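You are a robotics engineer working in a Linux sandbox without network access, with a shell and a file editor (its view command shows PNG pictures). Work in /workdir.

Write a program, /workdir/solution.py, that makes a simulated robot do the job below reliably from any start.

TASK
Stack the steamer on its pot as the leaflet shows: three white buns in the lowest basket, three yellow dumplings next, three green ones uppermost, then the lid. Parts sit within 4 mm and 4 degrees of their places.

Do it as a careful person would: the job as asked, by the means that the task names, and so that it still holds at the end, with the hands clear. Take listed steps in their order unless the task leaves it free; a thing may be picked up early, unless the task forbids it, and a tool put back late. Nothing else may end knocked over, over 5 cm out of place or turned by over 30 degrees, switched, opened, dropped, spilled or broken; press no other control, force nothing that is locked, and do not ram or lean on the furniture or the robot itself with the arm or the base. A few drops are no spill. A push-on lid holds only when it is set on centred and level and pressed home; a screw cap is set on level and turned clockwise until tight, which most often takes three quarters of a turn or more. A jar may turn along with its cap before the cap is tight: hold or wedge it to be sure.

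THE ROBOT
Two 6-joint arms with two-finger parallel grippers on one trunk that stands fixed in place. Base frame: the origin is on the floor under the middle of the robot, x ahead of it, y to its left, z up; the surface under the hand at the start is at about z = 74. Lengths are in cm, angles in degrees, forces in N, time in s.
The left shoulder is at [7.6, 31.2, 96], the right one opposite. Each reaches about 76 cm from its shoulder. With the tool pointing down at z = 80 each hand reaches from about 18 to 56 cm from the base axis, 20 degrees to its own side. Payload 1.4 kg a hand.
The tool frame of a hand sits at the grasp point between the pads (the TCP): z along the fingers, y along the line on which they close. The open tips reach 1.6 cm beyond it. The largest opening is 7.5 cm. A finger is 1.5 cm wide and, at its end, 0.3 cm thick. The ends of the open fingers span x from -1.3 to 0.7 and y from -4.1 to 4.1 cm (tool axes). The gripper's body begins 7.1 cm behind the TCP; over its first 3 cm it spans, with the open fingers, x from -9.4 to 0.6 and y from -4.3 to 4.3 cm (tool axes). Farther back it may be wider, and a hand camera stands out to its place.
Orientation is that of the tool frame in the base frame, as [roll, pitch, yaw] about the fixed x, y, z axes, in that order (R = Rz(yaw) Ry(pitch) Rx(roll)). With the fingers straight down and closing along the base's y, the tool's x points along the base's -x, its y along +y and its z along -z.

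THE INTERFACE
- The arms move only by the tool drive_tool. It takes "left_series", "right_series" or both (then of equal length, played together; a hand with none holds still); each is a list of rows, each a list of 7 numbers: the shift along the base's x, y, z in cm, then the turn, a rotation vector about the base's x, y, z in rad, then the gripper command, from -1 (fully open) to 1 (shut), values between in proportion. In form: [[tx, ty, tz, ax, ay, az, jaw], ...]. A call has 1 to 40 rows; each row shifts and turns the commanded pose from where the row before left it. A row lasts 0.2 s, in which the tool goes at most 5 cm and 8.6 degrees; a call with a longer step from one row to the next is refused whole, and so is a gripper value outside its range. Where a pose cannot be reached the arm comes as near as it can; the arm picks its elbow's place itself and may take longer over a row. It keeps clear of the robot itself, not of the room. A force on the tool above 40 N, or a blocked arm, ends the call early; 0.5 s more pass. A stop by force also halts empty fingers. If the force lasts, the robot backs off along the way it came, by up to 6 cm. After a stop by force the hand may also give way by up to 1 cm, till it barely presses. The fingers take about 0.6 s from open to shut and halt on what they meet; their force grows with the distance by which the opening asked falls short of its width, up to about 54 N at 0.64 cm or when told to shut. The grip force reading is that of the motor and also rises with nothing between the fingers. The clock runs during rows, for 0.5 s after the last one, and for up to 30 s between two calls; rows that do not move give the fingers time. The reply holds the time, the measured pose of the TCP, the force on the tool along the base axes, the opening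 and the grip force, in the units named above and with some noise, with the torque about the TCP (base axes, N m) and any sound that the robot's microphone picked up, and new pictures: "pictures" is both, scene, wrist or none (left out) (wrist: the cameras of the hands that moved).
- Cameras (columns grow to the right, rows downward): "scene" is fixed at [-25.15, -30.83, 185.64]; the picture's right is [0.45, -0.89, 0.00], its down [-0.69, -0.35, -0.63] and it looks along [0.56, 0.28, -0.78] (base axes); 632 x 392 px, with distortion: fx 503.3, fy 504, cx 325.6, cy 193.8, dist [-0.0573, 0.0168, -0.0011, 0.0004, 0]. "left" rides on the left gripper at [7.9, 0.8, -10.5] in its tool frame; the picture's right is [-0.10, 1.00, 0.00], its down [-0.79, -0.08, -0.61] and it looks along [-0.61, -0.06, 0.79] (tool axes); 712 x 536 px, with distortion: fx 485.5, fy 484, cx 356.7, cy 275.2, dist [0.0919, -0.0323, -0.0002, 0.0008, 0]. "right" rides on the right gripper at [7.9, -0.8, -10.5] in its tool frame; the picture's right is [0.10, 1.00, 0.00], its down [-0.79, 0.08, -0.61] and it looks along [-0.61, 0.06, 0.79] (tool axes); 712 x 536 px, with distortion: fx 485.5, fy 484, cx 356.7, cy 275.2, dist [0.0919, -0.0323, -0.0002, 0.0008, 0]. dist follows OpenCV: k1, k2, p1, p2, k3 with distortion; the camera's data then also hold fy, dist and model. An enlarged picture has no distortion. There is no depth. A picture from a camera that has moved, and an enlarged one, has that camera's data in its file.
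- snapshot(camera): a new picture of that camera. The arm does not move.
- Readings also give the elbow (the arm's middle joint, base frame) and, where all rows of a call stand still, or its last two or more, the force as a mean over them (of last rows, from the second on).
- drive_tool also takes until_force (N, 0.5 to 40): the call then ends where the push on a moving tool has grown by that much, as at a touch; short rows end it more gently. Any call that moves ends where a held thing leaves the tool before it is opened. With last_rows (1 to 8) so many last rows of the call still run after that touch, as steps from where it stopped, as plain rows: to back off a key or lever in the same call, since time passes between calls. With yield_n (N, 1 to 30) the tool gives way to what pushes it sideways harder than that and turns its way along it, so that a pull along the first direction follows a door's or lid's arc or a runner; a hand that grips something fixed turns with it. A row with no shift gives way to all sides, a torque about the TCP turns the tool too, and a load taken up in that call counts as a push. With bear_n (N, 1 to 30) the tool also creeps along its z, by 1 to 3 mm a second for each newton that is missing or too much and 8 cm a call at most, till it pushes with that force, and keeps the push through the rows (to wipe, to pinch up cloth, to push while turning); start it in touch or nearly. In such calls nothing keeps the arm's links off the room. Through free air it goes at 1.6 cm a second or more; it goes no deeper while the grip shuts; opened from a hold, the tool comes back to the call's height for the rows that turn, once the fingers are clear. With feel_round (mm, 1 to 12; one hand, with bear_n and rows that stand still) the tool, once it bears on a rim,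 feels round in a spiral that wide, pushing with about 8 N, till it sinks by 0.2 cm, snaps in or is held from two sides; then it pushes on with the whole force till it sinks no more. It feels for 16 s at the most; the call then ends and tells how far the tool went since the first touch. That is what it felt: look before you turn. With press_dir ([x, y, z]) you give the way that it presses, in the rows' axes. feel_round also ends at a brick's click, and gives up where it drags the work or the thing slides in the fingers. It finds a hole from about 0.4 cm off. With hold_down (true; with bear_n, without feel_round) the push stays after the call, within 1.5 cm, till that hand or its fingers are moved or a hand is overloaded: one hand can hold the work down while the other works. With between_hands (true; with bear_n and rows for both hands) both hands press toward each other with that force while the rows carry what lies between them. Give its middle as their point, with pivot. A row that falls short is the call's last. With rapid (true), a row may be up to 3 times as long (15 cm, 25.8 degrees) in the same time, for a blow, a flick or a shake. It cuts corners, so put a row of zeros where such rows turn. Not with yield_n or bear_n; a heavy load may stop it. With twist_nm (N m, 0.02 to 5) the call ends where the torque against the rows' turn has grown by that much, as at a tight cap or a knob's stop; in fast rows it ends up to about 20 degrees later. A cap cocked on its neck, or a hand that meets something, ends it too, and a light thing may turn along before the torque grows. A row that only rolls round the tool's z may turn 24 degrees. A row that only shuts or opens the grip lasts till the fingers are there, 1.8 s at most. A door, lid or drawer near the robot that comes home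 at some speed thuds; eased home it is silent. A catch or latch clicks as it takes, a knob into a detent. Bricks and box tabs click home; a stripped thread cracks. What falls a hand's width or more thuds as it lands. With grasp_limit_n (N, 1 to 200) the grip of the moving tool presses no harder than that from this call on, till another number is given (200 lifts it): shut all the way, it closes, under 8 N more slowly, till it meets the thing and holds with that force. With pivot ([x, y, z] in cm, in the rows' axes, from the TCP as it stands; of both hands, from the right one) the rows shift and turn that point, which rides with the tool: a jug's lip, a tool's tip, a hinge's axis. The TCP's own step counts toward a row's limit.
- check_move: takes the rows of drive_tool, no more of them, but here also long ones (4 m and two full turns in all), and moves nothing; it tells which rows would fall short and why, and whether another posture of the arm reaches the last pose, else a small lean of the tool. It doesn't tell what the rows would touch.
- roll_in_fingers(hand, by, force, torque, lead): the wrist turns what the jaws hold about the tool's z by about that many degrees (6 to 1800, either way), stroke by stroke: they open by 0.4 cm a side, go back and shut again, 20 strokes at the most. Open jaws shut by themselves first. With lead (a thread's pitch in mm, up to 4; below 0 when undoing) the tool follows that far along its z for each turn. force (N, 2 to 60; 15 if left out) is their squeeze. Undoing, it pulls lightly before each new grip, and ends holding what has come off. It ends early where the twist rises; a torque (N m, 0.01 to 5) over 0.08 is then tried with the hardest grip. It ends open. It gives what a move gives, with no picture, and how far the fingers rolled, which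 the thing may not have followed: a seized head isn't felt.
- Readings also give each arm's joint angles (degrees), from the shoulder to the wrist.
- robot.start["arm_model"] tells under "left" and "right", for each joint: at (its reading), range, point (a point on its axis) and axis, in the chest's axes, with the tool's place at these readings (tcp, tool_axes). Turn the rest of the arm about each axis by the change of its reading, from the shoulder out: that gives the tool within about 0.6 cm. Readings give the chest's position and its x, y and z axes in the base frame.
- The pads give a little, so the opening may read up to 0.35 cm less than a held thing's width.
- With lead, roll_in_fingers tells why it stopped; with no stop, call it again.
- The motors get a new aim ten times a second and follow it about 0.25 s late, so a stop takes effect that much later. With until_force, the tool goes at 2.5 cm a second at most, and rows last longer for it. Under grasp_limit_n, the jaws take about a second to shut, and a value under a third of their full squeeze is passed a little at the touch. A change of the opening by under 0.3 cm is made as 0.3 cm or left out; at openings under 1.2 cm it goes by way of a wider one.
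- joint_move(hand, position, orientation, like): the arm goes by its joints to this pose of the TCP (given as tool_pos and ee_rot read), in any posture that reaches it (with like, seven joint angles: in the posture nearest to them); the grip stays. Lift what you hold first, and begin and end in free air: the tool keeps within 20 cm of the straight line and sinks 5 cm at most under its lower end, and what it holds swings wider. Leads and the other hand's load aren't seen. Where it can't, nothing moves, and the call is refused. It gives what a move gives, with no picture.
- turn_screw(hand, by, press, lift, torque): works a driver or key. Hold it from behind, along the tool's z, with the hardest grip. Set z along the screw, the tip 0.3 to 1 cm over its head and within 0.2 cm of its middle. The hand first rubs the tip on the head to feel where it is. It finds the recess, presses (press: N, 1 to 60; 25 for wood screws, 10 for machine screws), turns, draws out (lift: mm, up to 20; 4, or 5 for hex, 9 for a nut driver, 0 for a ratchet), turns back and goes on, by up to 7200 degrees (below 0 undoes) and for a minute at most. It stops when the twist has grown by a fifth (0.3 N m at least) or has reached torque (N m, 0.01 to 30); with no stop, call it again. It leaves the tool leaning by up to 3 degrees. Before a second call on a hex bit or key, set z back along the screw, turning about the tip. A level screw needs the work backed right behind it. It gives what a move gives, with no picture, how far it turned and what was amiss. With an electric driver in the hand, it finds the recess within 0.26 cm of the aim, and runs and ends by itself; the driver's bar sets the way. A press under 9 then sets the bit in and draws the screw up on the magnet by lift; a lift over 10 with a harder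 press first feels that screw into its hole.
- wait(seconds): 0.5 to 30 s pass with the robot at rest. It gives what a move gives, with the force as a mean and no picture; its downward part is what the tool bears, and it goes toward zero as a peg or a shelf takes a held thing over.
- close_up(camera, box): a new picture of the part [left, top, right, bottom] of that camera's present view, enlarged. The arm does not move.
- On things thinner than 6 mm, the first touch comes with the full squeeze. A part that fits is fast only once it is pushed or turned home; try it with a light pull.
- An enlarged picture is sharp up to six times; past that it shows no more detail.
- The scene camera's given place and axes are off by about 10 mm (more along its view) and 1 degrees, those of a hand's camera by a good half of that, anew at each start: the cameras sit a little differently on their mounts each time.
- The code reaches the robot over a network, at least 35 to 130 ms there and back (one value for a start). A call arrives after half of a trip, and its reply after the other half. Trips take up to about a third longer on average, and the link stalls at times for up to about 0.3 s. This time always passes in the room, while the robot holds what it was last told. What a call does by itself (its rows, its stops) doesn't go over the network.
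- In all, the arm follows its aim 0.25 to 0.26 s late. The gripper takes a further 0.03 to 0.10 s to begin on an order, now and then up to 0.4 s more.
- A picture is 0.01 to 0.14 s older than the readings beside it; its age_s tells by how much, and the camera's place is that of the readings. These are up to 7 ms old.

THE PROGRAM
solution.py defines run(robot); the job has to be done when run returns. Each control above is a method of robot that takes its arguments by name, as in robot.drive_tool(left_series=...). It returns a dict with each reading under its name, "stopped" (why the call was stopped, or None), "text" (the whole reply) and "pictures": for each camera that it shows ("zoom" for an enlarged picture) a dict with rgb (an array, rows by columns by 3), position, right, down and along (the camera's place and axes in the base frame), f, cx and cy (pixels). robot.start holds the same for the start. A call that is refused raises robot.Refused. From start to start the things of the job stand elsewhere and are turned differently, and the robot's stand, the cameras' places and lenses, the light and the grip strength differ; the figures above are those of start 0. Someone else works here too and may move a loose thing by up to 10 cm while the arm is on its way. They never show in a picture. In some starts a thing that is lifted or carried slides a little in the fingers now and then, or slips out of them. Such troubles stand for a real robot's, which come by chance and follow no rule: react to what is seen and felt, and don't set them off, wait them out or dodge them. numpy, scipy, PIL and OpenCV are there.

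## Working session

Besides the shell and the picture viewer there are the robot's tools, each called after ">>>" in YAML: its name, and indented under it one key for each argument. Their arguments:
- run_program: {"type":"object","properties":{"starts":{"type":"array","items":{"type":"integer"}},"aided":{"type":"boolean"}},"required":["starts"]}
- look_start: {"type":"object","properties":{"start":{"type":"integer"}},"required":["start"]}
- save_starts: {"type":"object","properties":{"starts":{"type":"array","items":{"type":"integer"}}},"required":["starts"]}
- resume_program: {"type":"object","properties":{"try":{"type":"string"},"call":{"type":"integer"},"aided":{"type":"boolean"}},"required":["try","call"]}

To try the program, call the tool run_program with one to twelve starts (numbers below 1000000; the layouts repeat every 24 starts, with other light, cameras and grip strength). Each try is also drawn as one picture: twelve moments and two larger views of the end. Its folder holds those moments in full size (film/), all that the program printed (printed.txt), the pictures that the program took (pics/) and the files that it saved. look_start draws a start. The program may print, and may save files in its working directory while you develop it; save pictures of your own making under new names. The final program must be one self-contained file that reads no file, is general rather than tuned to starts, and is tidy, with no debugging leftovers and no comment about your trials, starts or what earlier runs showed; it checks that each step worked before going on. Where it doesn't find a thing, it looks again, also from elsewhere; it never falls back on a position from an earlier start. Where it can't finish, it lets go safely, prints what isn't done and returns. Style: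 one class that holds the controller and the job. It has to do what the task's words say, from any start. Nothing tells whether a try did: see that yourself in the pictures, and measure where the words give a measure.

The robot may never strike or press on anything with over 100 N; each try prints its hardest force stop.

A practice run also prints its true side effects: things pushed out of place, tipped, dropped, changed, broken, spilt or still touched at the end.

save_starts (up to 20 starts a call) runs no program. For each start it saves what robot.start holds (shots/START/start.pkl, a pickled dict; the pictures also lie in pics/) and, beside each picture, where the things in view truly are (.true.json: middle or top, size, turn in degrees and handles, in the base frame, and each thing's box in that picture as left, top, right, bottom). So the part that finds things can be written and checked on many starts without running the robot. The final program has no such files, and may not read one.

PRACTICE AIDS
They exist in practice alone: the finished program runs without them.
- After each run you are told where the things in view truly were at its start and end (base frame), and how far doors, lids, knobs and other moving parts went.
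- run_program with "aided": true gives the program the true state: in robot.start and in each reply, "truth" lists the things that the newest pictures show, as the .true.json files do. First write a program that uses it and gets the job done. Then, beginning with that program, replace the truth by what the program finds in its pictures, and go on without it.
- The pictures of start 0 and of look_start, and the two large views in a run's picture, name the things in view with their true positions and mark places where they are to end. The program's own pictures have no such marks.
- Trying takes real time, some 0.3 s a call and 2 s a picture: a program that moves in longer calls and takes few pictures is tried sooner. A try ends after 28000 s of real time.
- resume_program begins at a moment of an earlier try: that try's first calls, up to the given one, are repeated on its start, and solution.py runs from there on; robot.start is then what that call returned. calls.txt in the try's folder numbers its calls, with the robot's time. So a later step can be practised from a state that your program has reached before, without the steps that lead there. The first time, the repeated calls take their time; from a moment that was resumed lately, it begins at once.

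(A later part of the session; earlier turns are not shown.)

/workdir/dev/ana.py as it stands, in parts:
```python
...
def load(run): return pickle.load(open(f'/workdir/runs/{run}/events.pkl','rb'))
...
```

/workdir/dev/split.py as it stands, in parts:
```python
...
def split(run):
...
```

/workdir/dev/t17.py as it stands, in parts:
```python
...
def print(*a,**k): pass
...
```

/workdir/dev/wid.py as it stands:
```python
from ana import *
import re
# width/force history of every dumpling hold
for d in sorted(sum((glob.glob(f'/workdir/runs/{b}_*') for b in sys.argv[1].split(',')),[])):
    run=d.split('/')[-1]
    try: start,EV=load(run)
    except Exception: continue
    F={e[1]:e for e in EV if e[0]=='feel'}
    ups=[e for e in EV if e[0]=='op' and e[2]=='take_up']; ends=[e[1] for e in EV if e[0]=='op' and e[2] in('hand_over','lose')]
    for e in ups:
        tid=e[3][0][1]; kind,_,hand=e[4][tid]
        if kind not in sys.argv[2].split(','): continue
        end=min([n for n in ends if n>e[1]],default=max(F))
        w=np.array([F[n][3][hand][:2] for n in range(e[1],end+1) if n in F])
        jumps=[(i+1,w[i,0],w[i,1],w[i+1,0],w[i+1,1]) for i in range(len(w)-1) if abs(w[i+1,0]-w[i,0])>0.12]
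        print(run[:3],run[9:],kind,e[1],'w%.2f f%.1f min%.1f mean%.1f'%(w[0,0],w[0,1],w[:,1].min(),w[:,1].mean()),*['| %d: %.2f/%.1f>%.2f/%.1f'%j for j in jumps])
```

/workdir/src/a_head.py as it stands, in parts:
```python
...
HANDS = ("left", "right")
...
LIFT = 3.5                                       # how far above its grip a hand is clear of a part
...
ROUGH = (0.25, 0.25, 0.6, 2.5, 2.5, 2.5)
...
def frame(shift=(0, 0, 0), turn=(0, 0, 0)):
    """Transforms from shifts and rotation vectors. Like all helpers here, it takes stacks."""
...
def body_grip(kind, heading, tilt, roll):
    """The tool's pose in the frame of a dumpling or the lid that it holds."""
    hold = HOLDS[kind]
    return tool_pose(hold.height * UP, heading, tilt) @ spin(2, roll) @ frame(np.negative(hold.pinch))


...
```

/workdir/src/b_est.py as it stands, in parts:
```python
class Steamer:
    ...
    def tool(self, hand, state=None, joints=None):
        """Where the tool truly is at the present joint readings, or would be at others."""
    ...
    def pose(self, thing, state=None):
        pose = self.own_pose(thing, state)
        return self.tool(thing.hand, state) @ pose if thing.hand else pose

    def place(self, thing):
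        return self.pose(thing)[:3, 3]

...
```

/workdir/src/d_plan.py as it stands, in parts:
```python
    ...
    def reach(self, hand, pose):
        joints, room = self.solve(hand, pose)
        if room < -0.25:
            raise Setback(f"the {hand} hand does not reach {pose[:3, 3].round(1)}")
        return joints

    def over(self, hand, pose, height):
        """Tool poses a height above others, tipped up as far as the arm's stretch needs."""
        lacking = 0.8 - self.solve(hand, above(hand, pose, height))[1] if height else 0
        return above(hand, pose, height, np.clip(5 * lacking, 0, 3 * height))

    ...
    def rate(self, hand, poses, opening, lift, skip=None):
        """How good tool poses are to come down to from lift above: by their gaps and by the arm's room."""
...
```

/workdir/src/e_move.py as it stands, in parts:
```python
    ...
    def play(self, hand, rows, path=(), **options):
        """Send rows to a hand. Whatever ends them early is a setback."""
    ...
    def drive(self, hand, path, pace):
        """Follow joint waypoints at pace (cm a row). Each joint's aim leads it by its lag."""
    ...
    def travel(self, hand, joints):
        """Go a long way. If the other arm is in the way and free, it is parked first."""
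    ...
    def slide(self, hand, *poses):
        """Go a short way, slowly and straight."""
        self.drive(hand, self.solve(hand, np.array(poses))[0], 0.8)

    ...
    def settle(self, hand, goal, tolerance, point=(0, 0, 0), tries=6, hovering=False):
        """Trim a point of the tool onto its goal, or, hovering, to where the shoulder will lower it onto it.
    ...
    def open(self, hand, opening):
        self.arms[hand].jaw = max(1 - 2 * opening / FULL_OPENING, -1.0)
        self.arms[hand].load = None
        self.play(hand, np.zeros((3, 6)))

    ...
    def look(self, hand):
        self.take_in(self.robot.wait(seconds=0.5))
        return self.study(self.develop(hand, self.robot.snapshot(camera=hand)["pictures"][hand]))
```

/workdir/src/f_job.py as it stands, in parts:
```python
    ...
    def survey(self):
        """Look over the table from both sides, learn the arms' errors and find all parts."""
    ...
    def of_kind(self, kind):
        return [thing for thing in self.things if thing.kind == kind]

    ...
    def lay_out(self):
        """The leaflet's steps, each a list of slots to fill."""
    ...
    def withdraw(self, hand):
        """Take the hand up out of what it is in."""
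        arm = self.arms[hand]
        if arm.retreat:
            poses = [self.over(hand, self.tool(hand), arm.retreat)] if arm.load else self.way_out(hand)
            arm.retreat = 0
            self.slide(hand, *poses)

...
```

```bash
cd /workdir/dev; cat > tr.py <<'E'
from ana import *
run,lo,hi,kinds=sys.argv[1],int(sys.argv[2]),int(sys.argv[3]),sys.argv[4].split(',')
start,EV=load(run)
M={m['n']:m for m in pickle.load(open(f'/workdir/runs/{run}/moves.pkl','rb'))}
F={e[1]:e for e in EV if e[0]=='feel'}
for e in EV:
    if e[0]=='truth' and lo<=e[1]<=hi:
        s=' '.join('%s(%.1f %.1f %.1f t%d)'%(t[0][:2],*t[1:4],t[5]) for t in e[3] if t[0] in kinds and norm(np.array(t[1:3])-(63.3,3.9))<9)
        m=M.get(e[1])
        if m: s+=' %s want %s got %s F%s'%(m['hand'][0],(m['path'][-1]-m['q0']).round(1),(m['q']-m['q0']).round(1),np.round(F[e[1]][3][m['hand']][2:],0))
        print(e[1],e[2][:4],s)
E
python tr.py 031_start31 530 562 lid,basket
```

```text
530 snap ba(63.3 3.9 82.1 t0) ba(63.2 3.9 87.1 t0) ba(63.2 3.8 92.1 t0) li(63.4 3.9 101.0 t3)
531 driv ba(63.3 3.9 82.1 t0) ba(63.2 3.9 87.1 t0) ba(63.2 3.8 92.1 t0) li(63.5 3.9 99.0 t2) l want [-0.   0.5  3.4 -2.2 -0.1 -0.2] got [-0.   0.6  2.7 -2.  -0.3 -0.1] F[-2.  1.  1.]
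532 wait ba(63.3 3.9 82.1 t0) ba(63.2 3.9 87.1 t0) ba(63.2 3.8 92.1 t0) li(63.5 3.9 98.9 t2)
533 snap ba(63.3 3.9 82.1 t0) ba(63.2 3.9 87.1 t0) ba(63.2 3.8 92.1 t0) li(63.5 3.9 98.9 t2)
534 driv ba(63.3 3.9 82.1 t0) ba(63.2 3.9 87.1 t0) ba(63.2 3.8 92.1 t0) li(63.4 4.0 98.8 t2) l want [-0.5  0.   0.   0.8 -0.2  0. ] got [-0.3  0.  -0.4  0.5 -0.2 -0. ] F[ 9. -4.  2.]
535 driv ba(63.3 3.9 82.1 t0) ba(63.2 3.9 87.1 t0) ba(63.2 3.8 92.1 t0) li(62.9 3.9 98.5 t1) l want [-0.1  0.   0.   0.6  0.   0. ] got [-0.2 -0.2  0.3  1.   0.1 -0. ] F[-10.   4.  -7.]
536 driv ba(63.3 3.9 82.1 t0) ba(63.2 3.9 87.1 t0) ba(63.2 3.8 92.1 t0) li(63.5 3.7 99.7 t3) l want [ 0.5  0.   0.  -0.7  0.   0. ] got [ 0.4  0.  -1.4 -0.7  0.   0.1] F[ 1. -2.  0.]
537 driv ba(63.3 3.9 82.1 t0) ba(63.2 3.9 87.1 t0) ba(63.2 3.8 92.1 t0) li(63.0 4.0 99.3 t1) l want [0.1 0.  0.  1.2 0.  0. ] got [ 0.1 -0.2  0.3  1.4 -0.   0. ] F[-10.   3.  -7.]
538 driv ba(63.3 3.9 82.1 t0) ba(63.2 3.9 87.1 t0) ba(63.2 3.8 92.1 t0) li(63.2 3.9 99.6 t2) l want [-0.4  0.   0.  -0.6  0.   0. ] got [-0.4  0.2 -0.6 -0.3 -0.   0. ] F[-1.  1. -1.]
539 driv ba(63.3 3.9 82.1 t0) ba(63.2 3.9 87.1 t0) ba(63.2 3.8 92.1 t0) li(63.5 3.8 97.7 t1) l want [0.  2.6 0.  0.  0.  0. ] got [ 0.2  2.3 -0.2 -0.4  0.1 -0. ] F[-12.   5.  -2.]
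540 driv ba(63.3 3.9 82.1 t0) ba(63.3 3.9 87.1 t0) ba(63.4 3.8 92.1 t0) li(63.8 3.7 97.8 t1) l want [0.  0.6 0.  0.  0.  0. ] got [ 0.   0.8 -1.4  0.5 -0.  -0.1] F[-10.   4.  -2.]
541 driv ba(63.3 3.9 82.1 t0) ba(63.3 3.9 87.1 t0) ba(63.5 3.7 92.1 t0) li(63.9 3.6 97.8 t1) l want [0.  0.7 0.  0.  0.  0. ] got [-0.   0.5 -1.   0.5 -0.   0. ] F[-3.  1.  2.]
542 wait ba(63.3 3.9 82.1 t0) ba(63.3 3.9 87.1 t0) ba(63.5 3.7 92.1 t0) li(63.9 3.6 97.8 t1)
543 snap ba(63.3 3.9 82.1 t0) ba(63.3 3.9 87.1 t0) ba(63.5 3.7 92.1 t0) li(63.9 3.6 97.8 t1)
544 driv ba(63.3 3.9 82.1 t0) ba(63.3 3.9 87.1 t0) ba(63.5 3.7 92.1 t0) li(63.3 3.8 98.9 t1) l want [ 0.  -1.7  1.   0.4  0.   0. ] got [ 0.2 -1.9  0.6  0.8  0.   0.1] F[16. -7.  4.]
545 wait ba(63.3 3.9 82.1 t0) ba(63.3 3.9 87.1 t0) ba(63.5 3.7 92.1 t0) li(63.3 3.9 98.9 t1)
546 snap ba(63.3 3.9 82.1 t0) ba(63.3 3.9 87.1 t0) ba(63.5 3.7 92.1 t0) li(63.3 3.9 98.9 t1)
547 driv ba(63.3 3.9 82.1 t0) ba(63.3 3.9 87.1 t0) ba(63.5 3.7 92.1 t0) li(63.7 4.1 99.9 t2) l want [-0.8  0.   0.   0.  -2.4 -2.2] got [-0.5 -0.3 -0.8 -0.  -2.1 -1.9] F[-11.   5.  -7.]
548 driv ba(63.3 3.9 82.1 t0) ba(63.3 3.9 87.1 t0) ba(63.5 3.7 92.1 t0) li(63.5 3.8 99.4 t2) l want [-0.4 -0.9  1.5 -0.4 -0.6 -0.4] got [-0.5  0.   0.5 -0.4 -0.9 -0.8] F[16. -5.  5.]
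549 driv ba(63.3 3.9 82.1 t0) ba(63.3 3.9 87.1 t0) ba(63.5 3.7 92.1 t0) li(63.4 3.8 99.9 t2) l want [ 0.5 -0.9  1.4 -0.3  0.3  0.4] got [ 0.4 -1.1  1.2 -0.5  0.2  0.3] F[15. -8.  5.]
550 driv ba(63.3 3.9 82.1 t0) ba(63.3 3.9 87.1 t0) ba(63.5 3.7 92.1 t0) li(63.3 3.8 99.8 t2) l want [0.  0.  0.  0.4 0.1 0. ] got [ 0.1 -0.2  0.8 -0.1  0.3 -0.1] F[-10.   3.  -7.]
551 driv ba(63.3 3.9 82.1 t0) ba(63.3 3.9 87.1 t0) ba(63.5 3.8 92.1 t0) li(63.6 3.7 97.4 t1) l want [0.  2.4 0.  0.  0.  0. ] got [-0.1  2.9 -0.8  0.1 -0.1 -0. ] F[-16.   6.  -6.]
552 wait ba(63.3 3.9 82.1 t0) ba(63.3 3.9 87.1 t0) ba(63.5 3.8 92.1 t0) li(63.6 3.7 97.4 t1)
553 snap ba(63.3 3.9 82.1 t0) ba(63.3 3.9 87.1 t0) ba(63.5 3.8 92.1 t0) li(63.6 3.7 97.4 t1)
554 driv ba(63.3 3.9 82.1 t0) ba(63.3 3.9 87.1 t0) ba(63.5 3.8 92.1 t0) li(63.4 3.8 98.5 t2) l want [ 0.1 -1.5  0.4  0.1 -0.1  0. ] got [ 0.1 -1.2 -0.5  0.7 -0.3  0. ] F[13. -5.  2.]
555 wait ba(63.3 3.9 82.1 t0) ba(63.3 3.9 87.1 t0) ba(63.5 3.8 92.1 t0) li(63.4 3.9 98.5 t2)
556 snap ba(63.3 3.9 82.1 t0) ba(63.3 3.9 87.1 t0) ba(63.5 3.8 92.1 t0) li(63.4 3.9 98.5 t2)
557 driv ba(63.3 3.9 82.1 t0) ba(63.3 3.9 87.1 t0) ba(63.5 3.8 92.1 t0) li(63.5 4.1 98.3 t1) l want [-1.4  0.   0.   0.2 -4.6 -4.2] got [-1.3 -0.1  0.5 -0.2 -4.5 -3.9] F[-7.  5. -6.]
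558 driv ba(63.3 3.9 82.1 t0) ba(63.3 3.9 87.1 t0) ba(63.5 3.8 92.1 t0) li(63.5 4.1 97.8 t0) l want [0. 1. 0. 0. 0. 0.] got [ 0.1  0.6  0.2 -0.2  0.1 -0. ] F[-9.  4. -3.]
559 driv ba(63.3 3.9 82.1 t0) ba(63.3 3.9 87.1 t0) ba(63.5 3.8 92.1 t0) li(63.6 3.9 97.1 t0) l want [0.  0.4 0.  0.  0.  0. ] got [ 0.1  0.7 -0.1 -0.2  0.3  0. ] F[-12.   5.  -4.]
560 wait ba(63.3 3.9 82.1 t0) ba(63.3 3.9 87.1 t0) ba(63.5 3.8 92.1 t0) li(63.6 3.9 97.1 t0)
561 snap ba(63.3 3.9 82.1 t0) ba(63.3 3.9 87.1 t0) ba(63.5 3.8 92.1 t0) li(63.6 3.9 97.1 t0)
562 driv ba(63.3 3.9 82.1 t0) ba(63.3 3.9 87.1 t0) ba(63.5 3.8 92.1 t0) li(63.6 3.9 97.1 t0)
```

```bash
cd /workdir/runs; for d in 029_* 031_*; do echo -n "$d: "; grep -E "^(seated|closed (basket|lid))" $d/dev.log | awk '{ if ($1=="closed") printf "| %s ", substr($2,1,1); else { gsub(/[\[\]]/," "); printf "(%.2f %.2f %.2f) ", $2,$3,$4 } }'; echo; done | cut -c1-250; cd ../dev; python tr.py 031_start31 430 506 green,basket | grep snap
```

```text
029_start1: | b (0.10 -0.01 0.03) | b (-0.06 -0.03 -0.03) (0.02 -0.04 0.18) | b (0.05 -0.06 0.05) | l (0.16 0.06 0.06) 
029_start14: | b (-0.02 0.05 0.16) | b (0.09 0.04 0.07) | b (0.09 0.03 -0.01) | l (0.02 0.01 0.08) 
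029_start2: | b (-0.03 0.05 0.13) | b (0.04 -0.02 0.02) | b (-0.02 0.01 0.03) | l (0.09 -0.09 0.14) 
029_start20: | b (0.13 -0.04 0.12) | b (0.06 0.04 0.12) | b (-0.07 -0.00 0.01) | l (-0.04 0.01 0.09) 
029_start21: | b (0.05 0.05 0.05) | b (0.05 -0.00 0.11) | b | b | b (0.11 0.05 0.23) | l (-0.03 -0.10 0.12) 
029_start22: | b (0.05 0.03 0.19) | b (0.08 0.08 0.20) | b | b (0.25 0.30 0.52) (0.06 0.00 0.30) | l (0.09 -0.05 0.07) 
029_start23: | b (0.18 -0.09 0.19) (0.11 -0.13 0.20) | b (-0.07 -0.02 0.13) | b (0.07 -0.04 0.01) | l (0.15 0.07 0.15) 
029_start3: | b (0.00 -0.01 0.17) | b (-0.02 -0.05 0.26) | b (-0.01 -0.07 0.25) | l (-0.15 -0.09 0.06) 
029_start4: | b (-0.01 0.03 0.29) | b (-0.11 0.02 -0.02) | b (0.01 -0.07 0.25) | l (0.01 0.06 0.40) 
029_start5: | b (0.01 -0.01 0.06) | b (-0.02 0.02 0.01) | b (-0.01 -0.12 0.15) | b (0.05 0.09 0.07) | b (0.09 0.00 0.16) | b (0.08 -0.04 0.01) | l (0.01 -0.06 0.07) 
029_start7: | b (-0.04 0.03 -0.03) | b (0.02 0.02 0.04) | b (0.12 0.02 0.22) | b (-0.03 0.11 0.07) 
029_start9: | b | b (0.17 -0.47 0.58) (-0.26 0.03 0.09) (-0.06 0.09 0.14) | b (0.10 0.02 0.19) | b (0.07 0.09 0.18) | b (0.04 -0.02 -0.02) | l (-0.02 -0.05 -0.02) 
031_start26: | b (-0.00 -0.02 0.08) | b (0.08 -0.07 0.06) | b (-0.04 0.04 0.06) | l (0.05 -0.04 0.12) 
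031_start29: | b (0.00 0.02 0.09) | b (-0.09 0.07 -0.05) | b (-0.00 -0.12 0.17) | l (0.03 -0.10 0.08) 
031_start30: | b (0.02 -0.06 0.07) | b (0.13 -0.09 0.25) | b (0.08 -0.11 0.05) | l (-0.05 0.02 0.05) 
031_start31: | b (0.13 0.00 0.15) | b (0.01 -0.13 0.18) | b (-0.07 -0.13 0.07) | l (0.58 -0.26 0.64) (0.24 -0.18 0.30) (0.19 0.05 -0.02) | l (0.29 -0.08 0.25) (0.53 -0.18 0.68) (0.13 -0.05 0.15) | l (0.71 -0.19 0.71) (0.45 -0.17 0.54) (0.64 -0.25 0.7
031_start32: | b (-0.03 -0.10 0.10) | b (0.06 -0.09 0.15) | b (-0.06 -0.24 -0.05) (0.03 -0.05 0.15) | l (-0.06 0.00 0.03) 
031_start33: | b (0.06 0.01 0.10) | b (0.15 0.00 0.16) | b (-0.00 0.02 -0.09) | l (0.06 -0.03 -0.01) 
031_start34: | b (0.25 -0.08 0.22) (-0.03 -0.02 0.06) | b (-0.02 -0.04 0.05) | b (-0.01 0.02 -0.03) | l (0.03 0.01 -0.01) 
031_start35: | b (0.10 -0.07 0.22) | b (0.08 -0.09 0.08) | b (-0.06 -0.03 0.32) | l (-0.07 0.04 0.04) 
031_start36: | b (0.12 -0.01 0.14) | b (-0.06 0.06 -0.03) 
031_start37: | b (-0.05 -0.04 0.09) | b (0.05 0.09 -0.00) | b (-0.06 0.07 0.13) | l (0.09 0.06 0.00) 
031_start38: | b (0.17 0.07 0.19) | b (-0.03 0.03 0.03) | b (0.05 -0.05 -0.02) | l (-0.01 -0.07 0.08) 
031_start46: | b (0.16 -0.02 0.08) | b (0.06 0.05 -0.04) | b (-0.06 -0.06 -0.02) | l (-0.14 -0.11 0.10) 
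441 snap ba(63.3 3.9 82.1 t0) ba(63.2 3.9 87.1 t0) ba(63.2 3.8 92.1 t0) gr(66.1 1.3 92.0 t0)
444 snap ba(63.3 3.9 82.1 t0) ba(63.2 3.9 87.1 t0) ba(63.2 3.8 92.1 t0) gr(66.1 1.3 92.0 t0)
451 snap ba(63.3 3.9 82.1 t0) ba(63.2 3.9 87.1 t0) ba(63.2 3.8 92.1 t0) gr(66.1 1.3 92.0 t0)
456 snap ba(63.3 3.9 82.1 t0) ba(63.2 3.9 87.1 t0) ba(63.2 3.8 92.1 t0) gr(66.1 1.3 92.0 t0) gr(64.1 7.0 98.5 t6)
458 snap ba(63.3 3.9 82.1 t0) ba(63.2 3.9 87.1 t0) ba(63.2 3.8 92.1 t0) gr(66.1 1.3 92.0 t0) gr(64.1 7.0 98.5 t6)
470 snap ba(63.3 3.9 82.1 t0) ba(63.2 3.9 87.1 t0) ba(63.2 3.8 92.1 t0) gr(66.1 1.3 92.0 t0) gr(64.1 7.6 92.0 t0)
473 snap ba(63.3 3.9 82.1 t0) ba(63.2 3.9 87.1 t0) ba(63.2 3.8 92.1 t0) gr(66.1 1.3 92.0 t0) gr(64.1 7.6 92.0 t0)
478 snap ba(63.3 3.9 82.1 t0) ba(63.2 3.9 87.1 t0) ba(63.2 3.8 92.1 t0) gr(66.1 1.3 92.0 t0) gr(64.1 7.6 92.0 t0)
483 snap ba(63.3 3.9 82.1 t0) ba(63.2 3.9 87.1 t0) ba(63.2 3.8 92.1 t0) gr(66.1 1.3 92.0 t0) gr(59.9 3.0 98.5 t9) gr(64.1 7.6 92.0 t0)
485 snap ba(63.3 3.9 82.1 t0) ba(63.2 3.9 87.1 t0) ba(63.2 3.8 92.1 t0) gr(66.1 1.3 92.0 t0) gr(59.9 3.0 98.5 t9) gr(64.1 7.6 92.0 t0)
502 snap ba(63.3 3.9 82.1 t0) ba(63.2 3.9 87.1 t0) ba(63.2 3.8 92.1 t0) gr(66.1 1.3 92.0 t0) gr(59.8 2.9 92.0 t0) gr(64.1 7.6 92.0 t0)
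506 snap ba(63.3 3.9 82.1 t0) ba(63.2 3.9 87.1 t0) ba(63.2 3.8 92.1 t0) gr(66.1 1.3 92.0 t0) gr(59.8 2.9 92.0 t0) gr(64.1 7.6 92.0 t0)
```

```bash
cd /workdir/dev; python wid.py 031 shumai; cat gr7.py | head -40; ls ../runs | cut -c1-3 | uniq -c | tail -12; ls ../runs/*/grips.pkl | cut -c9-11 | uniq -c
```

```text
031 26 shumai 257 w3.02 f4.4 min4.2 mean4.7
031 26 shumai 288 w3.11 f3.2 min3.2 mean3.4
031 26 shumai 314 w3.19 f3.5 min2.8 mean5.9 | 2: 3.19/2.8>2.88/6.3
031 26 shumai 355 w2.98 f5.5 min4.7 mean5.2
031 29 shumai 251 w3.09 f3.1 min2.8 mean3.2
031 29 shumai 283 w2.94 f4.9 min4.9 mean5.2
031 29 shumai 315 w3.21 f2.5 min2.3 mean2.8
031 30 shumai 244 w3.10 f3.2 min2.8 mean3.3
031 30 shumai 274 w3.19 f2.5 min2.0 mean2.7
031 30 shumai 323 w3.19 f3.4 min2.5 mean2.9
031 31 shumai 267 w3.00 f4.5 min3.8 mean4.3
031 31 shumai 295 w3.05 f3.9 min3.8 mean4.3
031 31 shumai 328 w3.02 f5.8 min4.7 mean5.1
031 32 shumai 257 w3.11 f3.3 min3.3 mean3.7
031 32 shumai 289 w3.08 f2.6 min2.6 mean3.0
031 32 shumai 320 w3.22 f4.0 min3.4 mean5.5 | 3: 3.22/3.9>2.66/5.7
031 32 shumai 370 w2.91 f4.4 min4.1 mean4.4
031 33 shumai 253 w2.92 f5.9 min5.6 mean5.9
031 33 shumai 280 w3.11 f4.0 min2.7 mean3.3
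031 33 shumai 307 w3.11 f4.7 min3.7 mean4.2
031 34 shumai 256 w3.11 f3.7 min3.0 mean3.4
031 34 shumai 287 w3.07 f4.1 min3.3 mean3.7
031 34 shumai 317 w3.15 f2.7 min2.7 mean6.6 | 2: 3.15/2.7>2.66/10.6
031 35 shumai 306 w3.12 f3.0 min2.7 mean3.0
031 35 shumai 334 w2.96 f5.1 min4.2 mean4.8
031 35 shumai 365 w3.20 f3.4 min2.8 mean3.3
031 35 shumai 403 w3.20 f3.1 min2.5 mean3.1
031 36 shumai 387 w3.17 f2.9 min2.1 mean2.7
031 36 shumai 422 w3.14 f3.3 min3.1 mean7.5 | 2: 3.14/3.1>2.75/10.4 | 3: 2.75/10.4>2.28/15.1 | 4: 2.28/15.1>2.15/7.4
031 36 shumai 452 w2.25 f5.2 min0.0 mean3.7 | 2: 2.25/4.2>0.00/0.0
031 37 shumai 255 w3.04 f4.5 min3.8 mean4.2
031 37 shumai 283 w3.12 f3.2 min2.7 mean3.0
031 37 shumai 313 w3.12 f3.9 min3.6 mean3.8
031 38 shumai 255 w3.13 f3.0 min2.5 mean3.0
031 38 shumai 288 w3.06 f3.7 min3.3 mean3.8
031 38 shumai 319 w3.29 f3.6 min2.9 mean3.5
031 46 shumai 244 w3.10 f3.1 min3.0 mean3.4
031 46 shumai 279 w2.93 f6.1 min4.9 mean5.8
031 46 shumai 309 w3.25 f4.5 min3.8 mean4.1
import pickle,sys,glob,numpy as np
for S in 'ABCD':
  print(S)
  for d in sorted(glob.glob(f'/workdir/runs/{sys.argv[1]}_*')):
    out=pickle.load(open(d+'/grips.pkl','rb')); l=''
    for i in range(3):
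        for s,c,j in out:
            if j==i:
                if s==S: l+=' %d>%d:%.1f%s'%(c[0][0]*100,c[1][0]*100,c[1][3]-c[0][3],'*'*(c[-1][0]<3.12))
                if c[-1][0]<3.12: break
    print(' ',l)
     12 020
      1 021
      1 022
      1 023
      4 024
     12 025
      1 026
      1 027
     12 028
     12 029
      4 030
     12 031
      4 024
     12 025
     12 028
      4 030
```

```bash
cd /workdir/dev; cat > wid2.py <<'E'
from ana import *
rows=[]
for d in sorted(sum((glob.glob(f'/workdir/runs/{b}_*') for b in sys.argv[1].split(',')),[])):
    run=d.split('/')[-1]
    try: start,EV=load(run)
    except Exception: continue
    F={e[1]:e for e in EV if e[0]=='feel'}
    ups=[e for e in EV if e[0]=='op' and e[2]=='take_up']; ends=[e[1] for e in EV if e[0]=='op' and e[2] in('hand_over','lose')]
    for e in ups:
        tid=e[3][0][1]; kind,_,hand=e[4][tid]
        if kind not in sys.argv[2].split(','): continue
        g=e[3][1][1]['grip']
        end=min([n for n in ends if n>e[1]],default=max(F))
        w=np.array([F[n][3][hand][:2] for n in range(e[1],end+1) if n in F])
        jumps=[(i+1,w[i,0],w[i,1],w[i+1,0],w[i+1,1]) for i in range(len(w)-1) if abs(w[i+1,0]-w[i,0])>0.12]
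        rows.append((abs(np.degrees(np.arcsin(g[2,1]))),np.degrees(np.arccos(-g[2,2])),run[:3]+' '+run[9:],w[0,0],w[:,1].mean(),jumps[:2]))
for r in sorted(rows,key=lambda r:(round(r[0]),r[3])): print('inc %.0f tilt %.0f %s w%.2f f%.1f'%r[:5],*['| %d: %.2f/%.1f>%.2f/%.1f'%j for j in r[5]])
E
python wid2.py 029,031 shumai
```

```text
inc 0 tilt 51 031 36 w2.25 f3.7 | 2: 2.25/4.2>0.00/0.0
inc 0 tilt 51 031 33 w2.92 f5.9
inc 0 tilt 54 029 1 w2.93 f5.7
inc 0 tilt 54 031 46 w2.93 f5.8
inc 0 tilt 51 029 20 w2.94 f4.9
inc 0 tilt 54 029 22 w2.94 f5.8
inc 0 tilt 57 029 3 w2.94 f5.2
inc 0 tilt 54 029 5 w2.94 f5.6
inc 0 tilt 51 029 5 w2.94 f5.7
inc 0 tilt 51 029 7 w2.94 f5.4
inc 0 tilt 51 029 9 w2.94 f5.3
inc 0 tilt 51 031 29 w2.94 f5.2
inc 0 tilt 54 029 14 w2.95 f5.4
inc 0 tilt 57 029 14 w2.95 f5.3
inc 0 tilt 54 029 21 w2.96 f5.8
inc 0 tilt 48 031 35 w2.96 f4.8
inc 0 tilt 54 029 1 w2.97 f5.4
inc 0 tilt 51 029 20 w2.97 f4.5
inc 0 tilt 51 029 7 w2.97 f5.2
inc 0 tilt 54 029 3 w2.98 f5.5
inc 0 tilt 57 031 26 w2.98 f5.2
inc 0 tilt 54 029 23 w2.99 f4.3
inc 0 tilt 51 029 2 w3.00 f4.3
inc 0 tilt 51 031 31 w3.00 f4.3
inc 0 tilt 51 029 4 w3.02 f4.6
inc 0 tilt 54 031 26 w3.02 f4.7
inc 0 tilt 54 029 2 w3.04 f4.2
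inc 0 tilt 51 031 37 w3.04 f4.2
inc 0 tilt 48 031 31 w3.05 f4.3
inc 0 tilt 57 031 38 w3.06 f3.8
inc 0 tilt 51 029 9 w3.07 f3.3
inc 0 tilt 54 031 34 w3.07 f3.7
inc 0 tilt 57 031 32 w3.08 f3.0
inc 0 tilt 54 029 21 w3.09 f3.7
inc 0 tilt 54 029 23 w3.09 f3.7
inc 0 tilt 54 029 4 w3.09 f3.4
inc 0 tilt 54 031 29 w3.09 f3.2
inc 0 tilt 54 031 30 w3.10 f3.3
inc 0 tilt 54 031 46 w3.10 f3.4
inc 0 tilt 54 029 22 w3.11 f4.2 | 3: 3.11/3.0>2.97/4.7
inc 0 tilt 54 031 26 w3.11 f3.4
inc 0 tilt 54 031 32 w3.11 f3.7
inc 0 tilt 51 031 33 w3.11 f3.3
inc 0 tilt 51 031 34 w3.11 f3.4
inc 0 tilt 54 031 35 w3.12 f3.0
inc 0 tilt 51 031 37 w3.12 f3.0
inc 0 tilt 51 031 38 w3.13 f3.0
inc 0 tilt 51 031 36 w3.14 f7.5 | 2: 3.14/3.1>2.75/10.4 | 3: 2.75/10.4>2.28/15.1
inc 0 tilt 51 031 36 w3.17 f2.7
inc 0 tilt 54 031 30 w3.19 f2.7
inc 4 tilt 33 031 31 w3.02 f5.1
inc 4 tilt 33 029 7 w3.14 f3.1
inc 4 tilt 33 031 35 w3.20 f3.3
inc 5 tilt 36 029 2 w3.02 f4.1
inc 5 tilt 36 029 14 w3.08 f4.0
inc 5 tilt 36 029 20 w3.08 f4.3
inc 5 tilt 36 031 33 w3.11 f4.2
inc 5 tilt 36 029 4 w3.12 f3.7
inc 5 tilt 36 031 37 w3.12 f3.8
inc 5 tilt 36 031 34 w3.15 f6.6 | 2: 3.15/2.7>2.66/10.6
inc 5 tilt 36 029 21 w3.16 f3.5
inc 5 tilt 36 031 26 w3.19 f5.9 | 2: 3.19/2.8>2.88/6.3
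inc 5 tilt 36 031 30 w3.19 f2.9
inc 5 tilt 36 029 9 w3.21 f2.9
inc 5 tilt 36 031 29 w3.21 f2.8
inc 7 tilt 60 031 35 w3.20 f3.1
inc 9 tilt 36 031 32 w2.91 f4.4
inc 9 tilt 36 029 3 w3.01 f4.7
inc 9 tilt 36 029 22 w3.14 f3.9
inc 9 tilt 36 029 5 w3.17 f4.3
inc 9 tilt 36 029 1 w3.21 f3.7
inc 9 tilt 36 031 32 w3.22 f5.5 | 3: 3.22/3.9>2.66/5.7
inc 9 tilt 36 031 46 w3.25 f4.1
inc 9 tilt 36 031 38 w3.29 f3.5
inc 9 tilt 36 029 1 w3.32 f12.1 | 2: 3.32/2.8>0.97/0.1 | 3: 0.97/0.1>0.00/42.2
inc 9 tilt 36 029 22 w3.33 f5.2 | 2: 3.33/2.5>2.91/5.1
inc 9 tilt 36 029 23 w3.35 f2.8
```

```bash
cd /workdir/dev; for f in g0 g1 g2 g4; do echo "== $f"; grep -v -E "^\s*(best|for hand|grips|m = |if best|_, hand|def true|c = \[t|return min|shift|goal =|pickle)" $f.py | cut -c1-200; done; grep -n "def close" -A22 ../src_v3/e_move.py ../src_v4/e_move.py | cut -c1-160
```

```text
== g0
import numpy as np
def mk(robot):
    out=[]
    def go(w,n=1,**k):
        jaw=max(1-2*w/7.5,-1)
        r=robot.drive_tool(left_series=[[0,0,0,0,0,0,jaw]]*n,**k)
        print('%.2f'%w,n,list(k.values()),'t%.1f'%r['clock'],r['left_gripper_width'],r['left_grip_force'],r['stopped'] or '',end=' | ')
        return r
    return go
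== g1
import numpy as np
def run(robot):
    def go(w,n=1,d=(0,0,0),**k):
        jaw=max(1-2*w/7.5,-1)
        r=robot.drive_tool(left_series=[[*d,0,0,0,jaw]]*n,**k)
        t=r['clock']-go.t; go.t=r['clock']
        print('%.2f>%.2f/%.1f(%.1f)%s'%(w,r['left_gripper_width'],r['left_grip_force'],t,'!' if r['stopped'] else ''),end=' ')
        return r
    go.t=robot.start['clock']
    go(5.1,1,grasp_limit_n=200); print()
    for i in range(24):
        go(4.1,1); go(4.1,1); go(5.1,1)
        if i%2: print()
== g2

def EXPERIMENT(S):
    R = S.robot; out = []; air = []
    group = int(R.start['left_tool_pos'][0] * 100 + R.start['right_tool_pos'][1] * 100) % 2
    for i in range(20):
        for w, z in ((4.15, 0.02), (4.15, -0.02), (3.2, 0.02), (3.2, -0.02)):
            row = [[0, 0, z, 0, 0, 0, 1 - 2 * w / 7.5]]
            r = R.drive_tool(left_series=row, right_series=row)
            air.append((w, r['clock'], [(r[h + '_gripper_width'], r[h + '_grip_force']) for h in HANDS]))
    for h in HANDS: S.open(h, 7.5)
    S.lay_out(); S.survey()
    for strategy, thing in zip(('DEF', 'GHI')[group], sorted(S.of_kind('shumai'), key=lambda t: -S.place(t)[1])):
        S.open(hand, 5.5); S.travel(hand, S.reach(hand, goal(LIFT))); S.look(hand); S.settle(hand, goal(LIFT), ROUGH, tries=3)
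        S.slide(hand, goal(0.9)); S.look(hand); S.settle(hand, goal(0), GRASPING, hovering=True); S.settle(hand, goal(0), GRASPING)
        def go(w, rows=((0, 0, 0),), **k):
            r = R.drive_tool(**{hand + '_series': [[*d, 0, 0, 0, max(1 - 2 * w / 7.5, -1)] for d in rows]}, **k)
            go.r = r
            return (r[hand + '_gripper_width'], r[hand + '_grip_force'], bool(r['stopped']), r['clock'])
        up, down = [(0, 0, 0.02)], [(0, 0, -0.02)]
        for i in range(36):
            c = [go(4.15, grasp_limit_n=200)]
            if strategy == 'D': c += [go(3.4, up), go(3.4, down)]
            if strategy == 'E': c += [go(0, grasp_limit_n=1), go(0, up + down)]
            if strategy == 'F': c += [go(3.75), go(0, grasp_limit_n=1), go(0, up + down)]
            if strategy == 'G': c += [go(3.7, up), go(3.35, down), go(3.35, up + down)]
            if strategy == 'H': c += [go(3.4, grasp_limit_n=1), go(3.4, up + down)]
            if strategy == 'I': c += [go(0, up + down, grasp_limit_n=1), go(0, up + down)]
            out.append((strategy, c))
            if min(x[0] for x in c) < 2.7: break
        go(5.5, grasp_limit_n=200); S.take_in(go.r); S.realign(hand, go.r)
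        S.arms[hand].retreat = LIFT; S.withdraw(hand)
== g4

def EXPERIMENT(S):
    R = S.robot; out = []
    group = int(R.start['left_tool_pos'][0] * 100 + R.start['right_tool_pos'][1] * 100) % 6
    S.lay_out(); S.survey()
    for i, thing in enumerate(sorted(S.of_kind('green'), key=lambda t: -S.place(t)[1])):
        S.open(hand, 6.3); S.travel(hand, S.reach(hand, goal(LIFT))); S.look(hand); S.settle(hand, goal(LIFT), ROUGH, tries=3)
        S.slide(hand, goal(0.9)); S.look(hand); S.settle(hand, goal(0), GRASPING, hovering=True); S.settle(hand, goal(0), GRASPING)
        def go(w, n=1, **k):
            r = R.drive_tool(**{hand + '_series': [[0, 0, 0, 0, 0, 0, max(1 - 2 * w / 7.5, -1)]] * n}, **k)
            go.r = r
            return (r[hand + '_gripper_width'], r[hand + '_grip_force'], bool(r['stopped']), r['clock'])
        for k in range(36):
            strategy = 'ABCD'[(k + i) % 4]
            start, limit, rows = dict(A=(4.5, 2, 14), B=(6.2, 2, 18), C=(6.2, 3, 18), D=(5.3, 1, 18))[strategy]
            c = [go(start + S.random.uniform(-.2, .2), 3)]
            c += [go(0, rows, grasp_limit_n=limit), go(0, 1)]
            out.append((strategy, c, i))
            if min(x[0] for x in c) < 2.7: break
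        go(6.3, 3); S.take_in(go.r); S.realign(hand, go.r)
        S.arms[hand].jaw = 1 - 2 * 6.3 / 7.5
        S.arms[hand].retreat = LIFT; S.withdraw(hand)
../src_v3/e_move.py:154:    def close(self, hand, kind):
../src_v3/e_move.py-155-        """Shut the fingers with a limited force, on a soft thing from close by. Returns the width at which they halt."""
../src_v3/e_move.py-156-        if kind in LAYERS:
../src_v3/e_move.py-157-            self.open(hand, HOLDS[kind].loose)
../src_v3/e_move.py-158-        self.arms[hand].jaw = 1.0
../src_v3/e_move.py-159-        for _ in range(6):
../src_v3/e_move.py-160-            before = self.posture[hand].opening
../src_v3/e_move.py-161-            self.play(hand, np.zeros((1, 6)), grasp_limit_n=HOLDS[kind].force)
../src_v3/e_move.py-162-            if before - self.posture[hand].opening < 0.04:
../src_v3/e_move.py-163-                break
../src_v3/e_move.py-164-        return self.posture[hand].opening
../src_v3/e_move.py-165-
../src_v3/e_move.py-166-    def look(self, hand):
../src_v3/e_move.py-167-        self.take_in(self.robot.wait(seconds=0.5))
../src_v3/e_move.py-168-        return self.study(self.develop(hand, self.robot.snapshot(camera=hand)["pictures"][hand]))
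../src_v3/e_move.py-169-
--
../src_v4/e_move.py:155:    def close(self, hand, kind):
../src_v4/e_move.py-156-        """Shut the fingers with a limited force, the lightest from close by. Returns the width at which they halt."""
../src_v4/e_move.py-157-        if HOLDS[kind].force < 3:
../src_v4/e_move.py-158-            self.open(hand, HOLDS[kind].loose)
../src_v4/e_move.py-159-        self.arms[hand].jaw = 1.0
../src_v4/e_move.py-160-        for _ in range(6):
../src_v4/e_move.py-161-            before = self.posture[hand].opening
../src_v4/e_move.py-162-            self.play(hand, np.zeros((1, 6)), grasp_limit_n=HOLDS[kind].force)
../src_v4/e_move.py-163-            if before - self.posture[hand].opening < 0.04:
../src_v4/e_move.py-164-                break
../src_v4/e_move.py-165-        return self.posture[hand].opening
../src_v4/e_move.py-166-
../src_v4/e_move.py-167-    def look(self, hand):
../src_v4/e_move.py-168-        self.take_in(self.robot.wait(seconds=0.5))
../src_v4/e_move.py-169-        return self.study(self.develop(hand, self.robot.snapshot(camera=hand)["pictures"][hand]))
../src_v4/e_move.py-170-
```

```bash
cd /workdir/dev; cat > gr8.py <<'E'
import pickle,sys,glob,numpy as np
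L={}
for d in sorted(glob.glob(f'/workdir/runs/{sys.argv[1]}_*')):
    try: out=pickle.load(open(d+'/grips.pkl','rb'))
    except Exception: continue
    for i in range(3):
        l=''
        for s,j,c in out:
            if j==i and c:
                S=s
                ws=[x[1] for x in c]
                l+=' '+'>'.join('%d'%round(100*w-200) for k,w in enumerate(ws) if k==0 or abs(w-ws[k-1])>0.08)
        if l: L.setdefault(S,[]).append(d.split('start')[1]+':'+l)
for s in sorted(L):
    print(s); [print('  ',l) for l in L[s]]
E
python gr8.py 028
```

```text
a
   0: 123 121 121>79 108 132>104
   15: 122>86 114>94 128>-200 128>100 128>100 122 122 119 116 133>102 130>102 114 119 116
   16: 120 120 120 117 127 130>100 120 135>102 140>105 120 117 133>100
   19: 131>122 130 123 126 122 123 120 118 133>107 123 123 122 122 122
   2: 115>98 119>104 105 128>98 102>94 108 126>95 109 130>100 128>98 126>97 116 130>100 104
   3: -200
   6: 143>130 133>120 125 122 120 120 122 128 125 125>117 128>117 125>117
   7: 127 120>48 77>67
   8: 124 137>104 129 124 126 122 126 122 126 122 126 120 124 124
b
   0: 154>119 141>126 137>95>68 110 112>-196 119>84 115>-200 108 108 110>75 108>73 115>77 110>77
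   1: 141>-200 148>-200 139 141 143 145 145 148>-200 130>115 137>119 141>99 106 145>-200 148>-200
   10: 137 140 151 144 129 140>63>26>403 66
   15: 156>122 153>-200 147 142>133 156>139 147>133 139 139 139 147 125>88>74
   16: 145>-200 140>-200 138>-200 142>-200 142>-200 117 140>-200 123>115 138 140 142 145>88 115>105 108
   19: 147 149>-200 147 170>131 144 146 138 144 147 134 154 146 134 142
   2: 115>86 137>100 142>-200 137>70>79 142>94
   3: 156>-200 144 147>110 144>-191 144>-200 122 122 138 141 144 122 141>107 138>64 101
   5: 146>133 120 137 143>107 140>90 140>-200 137>-200 140>71 120>67>34 77 77>54 77 90>44
   7: 140>130 146>133 146>100>77 123>104 146>100 140>44 120>71
   8: 138>-200 146>137 140>95 138>63 110>-200 90 111 115>-193 115>99 111 84 122>77 110>101 113>72
c
   0: 112 112 132>117 134>126 126>117 126>117 141>126 148>123 148>121 141>128>112 134>121 132>119 128>119 139>119
   1: 128 117 123 121 119 121 126>115 130>121 119 119 117 121 121 119
   10: 129>118 137>126 129>118 129>115 126>115 129>115 126 122 122 122 129 122 126
   15: 128>114 128>58>66 105>94>80 108>91 105>91 88 86>72
   16: 138>120 130>85 90>40>48
   3: 125>116>54 98>85>57 91>82 98>88>64 94>29 42
   5: 140>104 114 123>77 123>90 94 100 123>94 97 123>90 117 100 90 123>90 100
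   6: 138>130 141>128 112 130>120 130>120 143>128 135>120 128>117 130>117 128>117 130 138>122 138>122 133
   8: 140>122 133>119 117 144>131 119 138>92 131>120>-200 119>30>39 63
d
   1: 150 141>132 112 139>128 137 145>-200 139>112 132>121 128>119 141>-200 137>99
   10: 148>103 148>115 133 140>103 144>103 137>126 133 144>129 144 148>103 148>96 129>115 118 140>100
   19: 117 117 117 150>112 146>107 150>93 110 126>90 112 120>-94
   2: 135>-200 144>-200 136>-200
   5: 140 150>-200 127 156>-200 146>137>120 146>-200
   6: 151>112 146 138 146 130 143 120
   7: 137>120 140>100 150>-200 137>94
```

```bash
cd /workdir; cat > dev/g5.py <<'E'

def EXPERIMENT(S):
    R = S.robot; out = []
    group = int(R.start['left_tool_pos'][0] * 100 + R.start['right_tool_pos'][1] * 100) % 4
    S.lay_out(); S.survey()
    S.has_lost_load = lambda hand: False
    for i, thing in enumerate(sorted(S.of_kind('shumai'), key=lambda t: -S.place(t)[1])):
        strategy = 'abcd'[(group + i) % 4]
        limit, roll = dict(a=(5, -10), b=(4, -10), c=(4, 0), d=(4, -10))[strategy]
        best = None
        for hand in HANDS:
            grips = body_grip('shumai', np.arange(0, 360, 6.0), 36, roll)
            m = S.rate(hand, S.pose(thing) @ grips, 6, LIFT, thing)
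            if best is None or m.max() > best[0]: best = m.max(), hand, grips[m.argmax()]
        _, hand, grip = best
        def true():
            c = [t for t in R.last['truth'] if 'shumai' in t['name']]
            return min(c, key=lambda t: norm(np.array(t['centre'][:2]) - S.place(thing)[:2]))
        shift = np.zeros(3)
        goal = lambda h: S.over(hand, frame(shift) @ S.pose(thing) @ grip, h)
        def note(tag):
            t = true(); r = R.last
            c.append((tag, r[hand + '_gripper_width'], r[hand + '_grip_force'], S.tool(hand)[2, 3] - t['centre'][2], t['tilt'], r['clock'], R.n))
        S.open(hand, 6); S.travel(hand, S.reach(hand, goal(LIFT))); S.look(hand); S.settle(hand, goal(LIFT), ROUGH, tries=3)
        S.slide(hand, goal(0.9)); S.look(hand); first = np.array(true()['centre'])
        print('strategy', strategy, first)
        for k in range(14):
            c = []; out.append((strategy, i, c))
            try:
                shift = (np.array(true()['centre']) - first) * (1, 1, 0)
                if norm(shift) > 1.5 or true()['tilt'] > 20: break
                S.settle(hand, goal(0), (0.25, 0.25, 0.25, 4, 4, 4), tries=3)
                S.arms[hand].jaw = 1.0
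                S.play(hand, np.zeros((18, 6)), grasp_limit_n=limit); note('close')
                if strategy == 'b':
                    S.play(hand, np.zeros((3, 6)), grasp_limit_n=2); note('then')
                if strategy == 'd':
                    S.arms[hand].jaw = 1 - 2 * (S.posture[hand].opening - 0.1) / 7.5
                    S.play(hand, np.zeros((3, 6))); note('then')
                down = S.posture[hand].joints
                S.slide(hand, S.over(hand, S.tool(hand), LIFT)); note('up')
                S.drive(hand, [down], 0.8); note('down')
                S.open(hand, 6)
            except Setback as s:
                note('setback'); S.open(hand, 6)
            if min(x[1] for x in c) < 2.75 and min(x[1] for x in c) > 1: break
        S.open(hand, 6); S.arms[hand].retreat = LIFT; S.withdraw(hand)
        pickle.dump(out, open('grips.pkl', 'wb'))
E
cat mk.sh; ./mk.sh dev/g5.py
```

```text
#!/bin/bash
# usage: mk.sh [experiment file]
cd /workdir; cat src/[a-y]_*.py src/z_dev.py $1 > solution.py; python -c "import ast;ast.parse(open('solution.py').read())"
```

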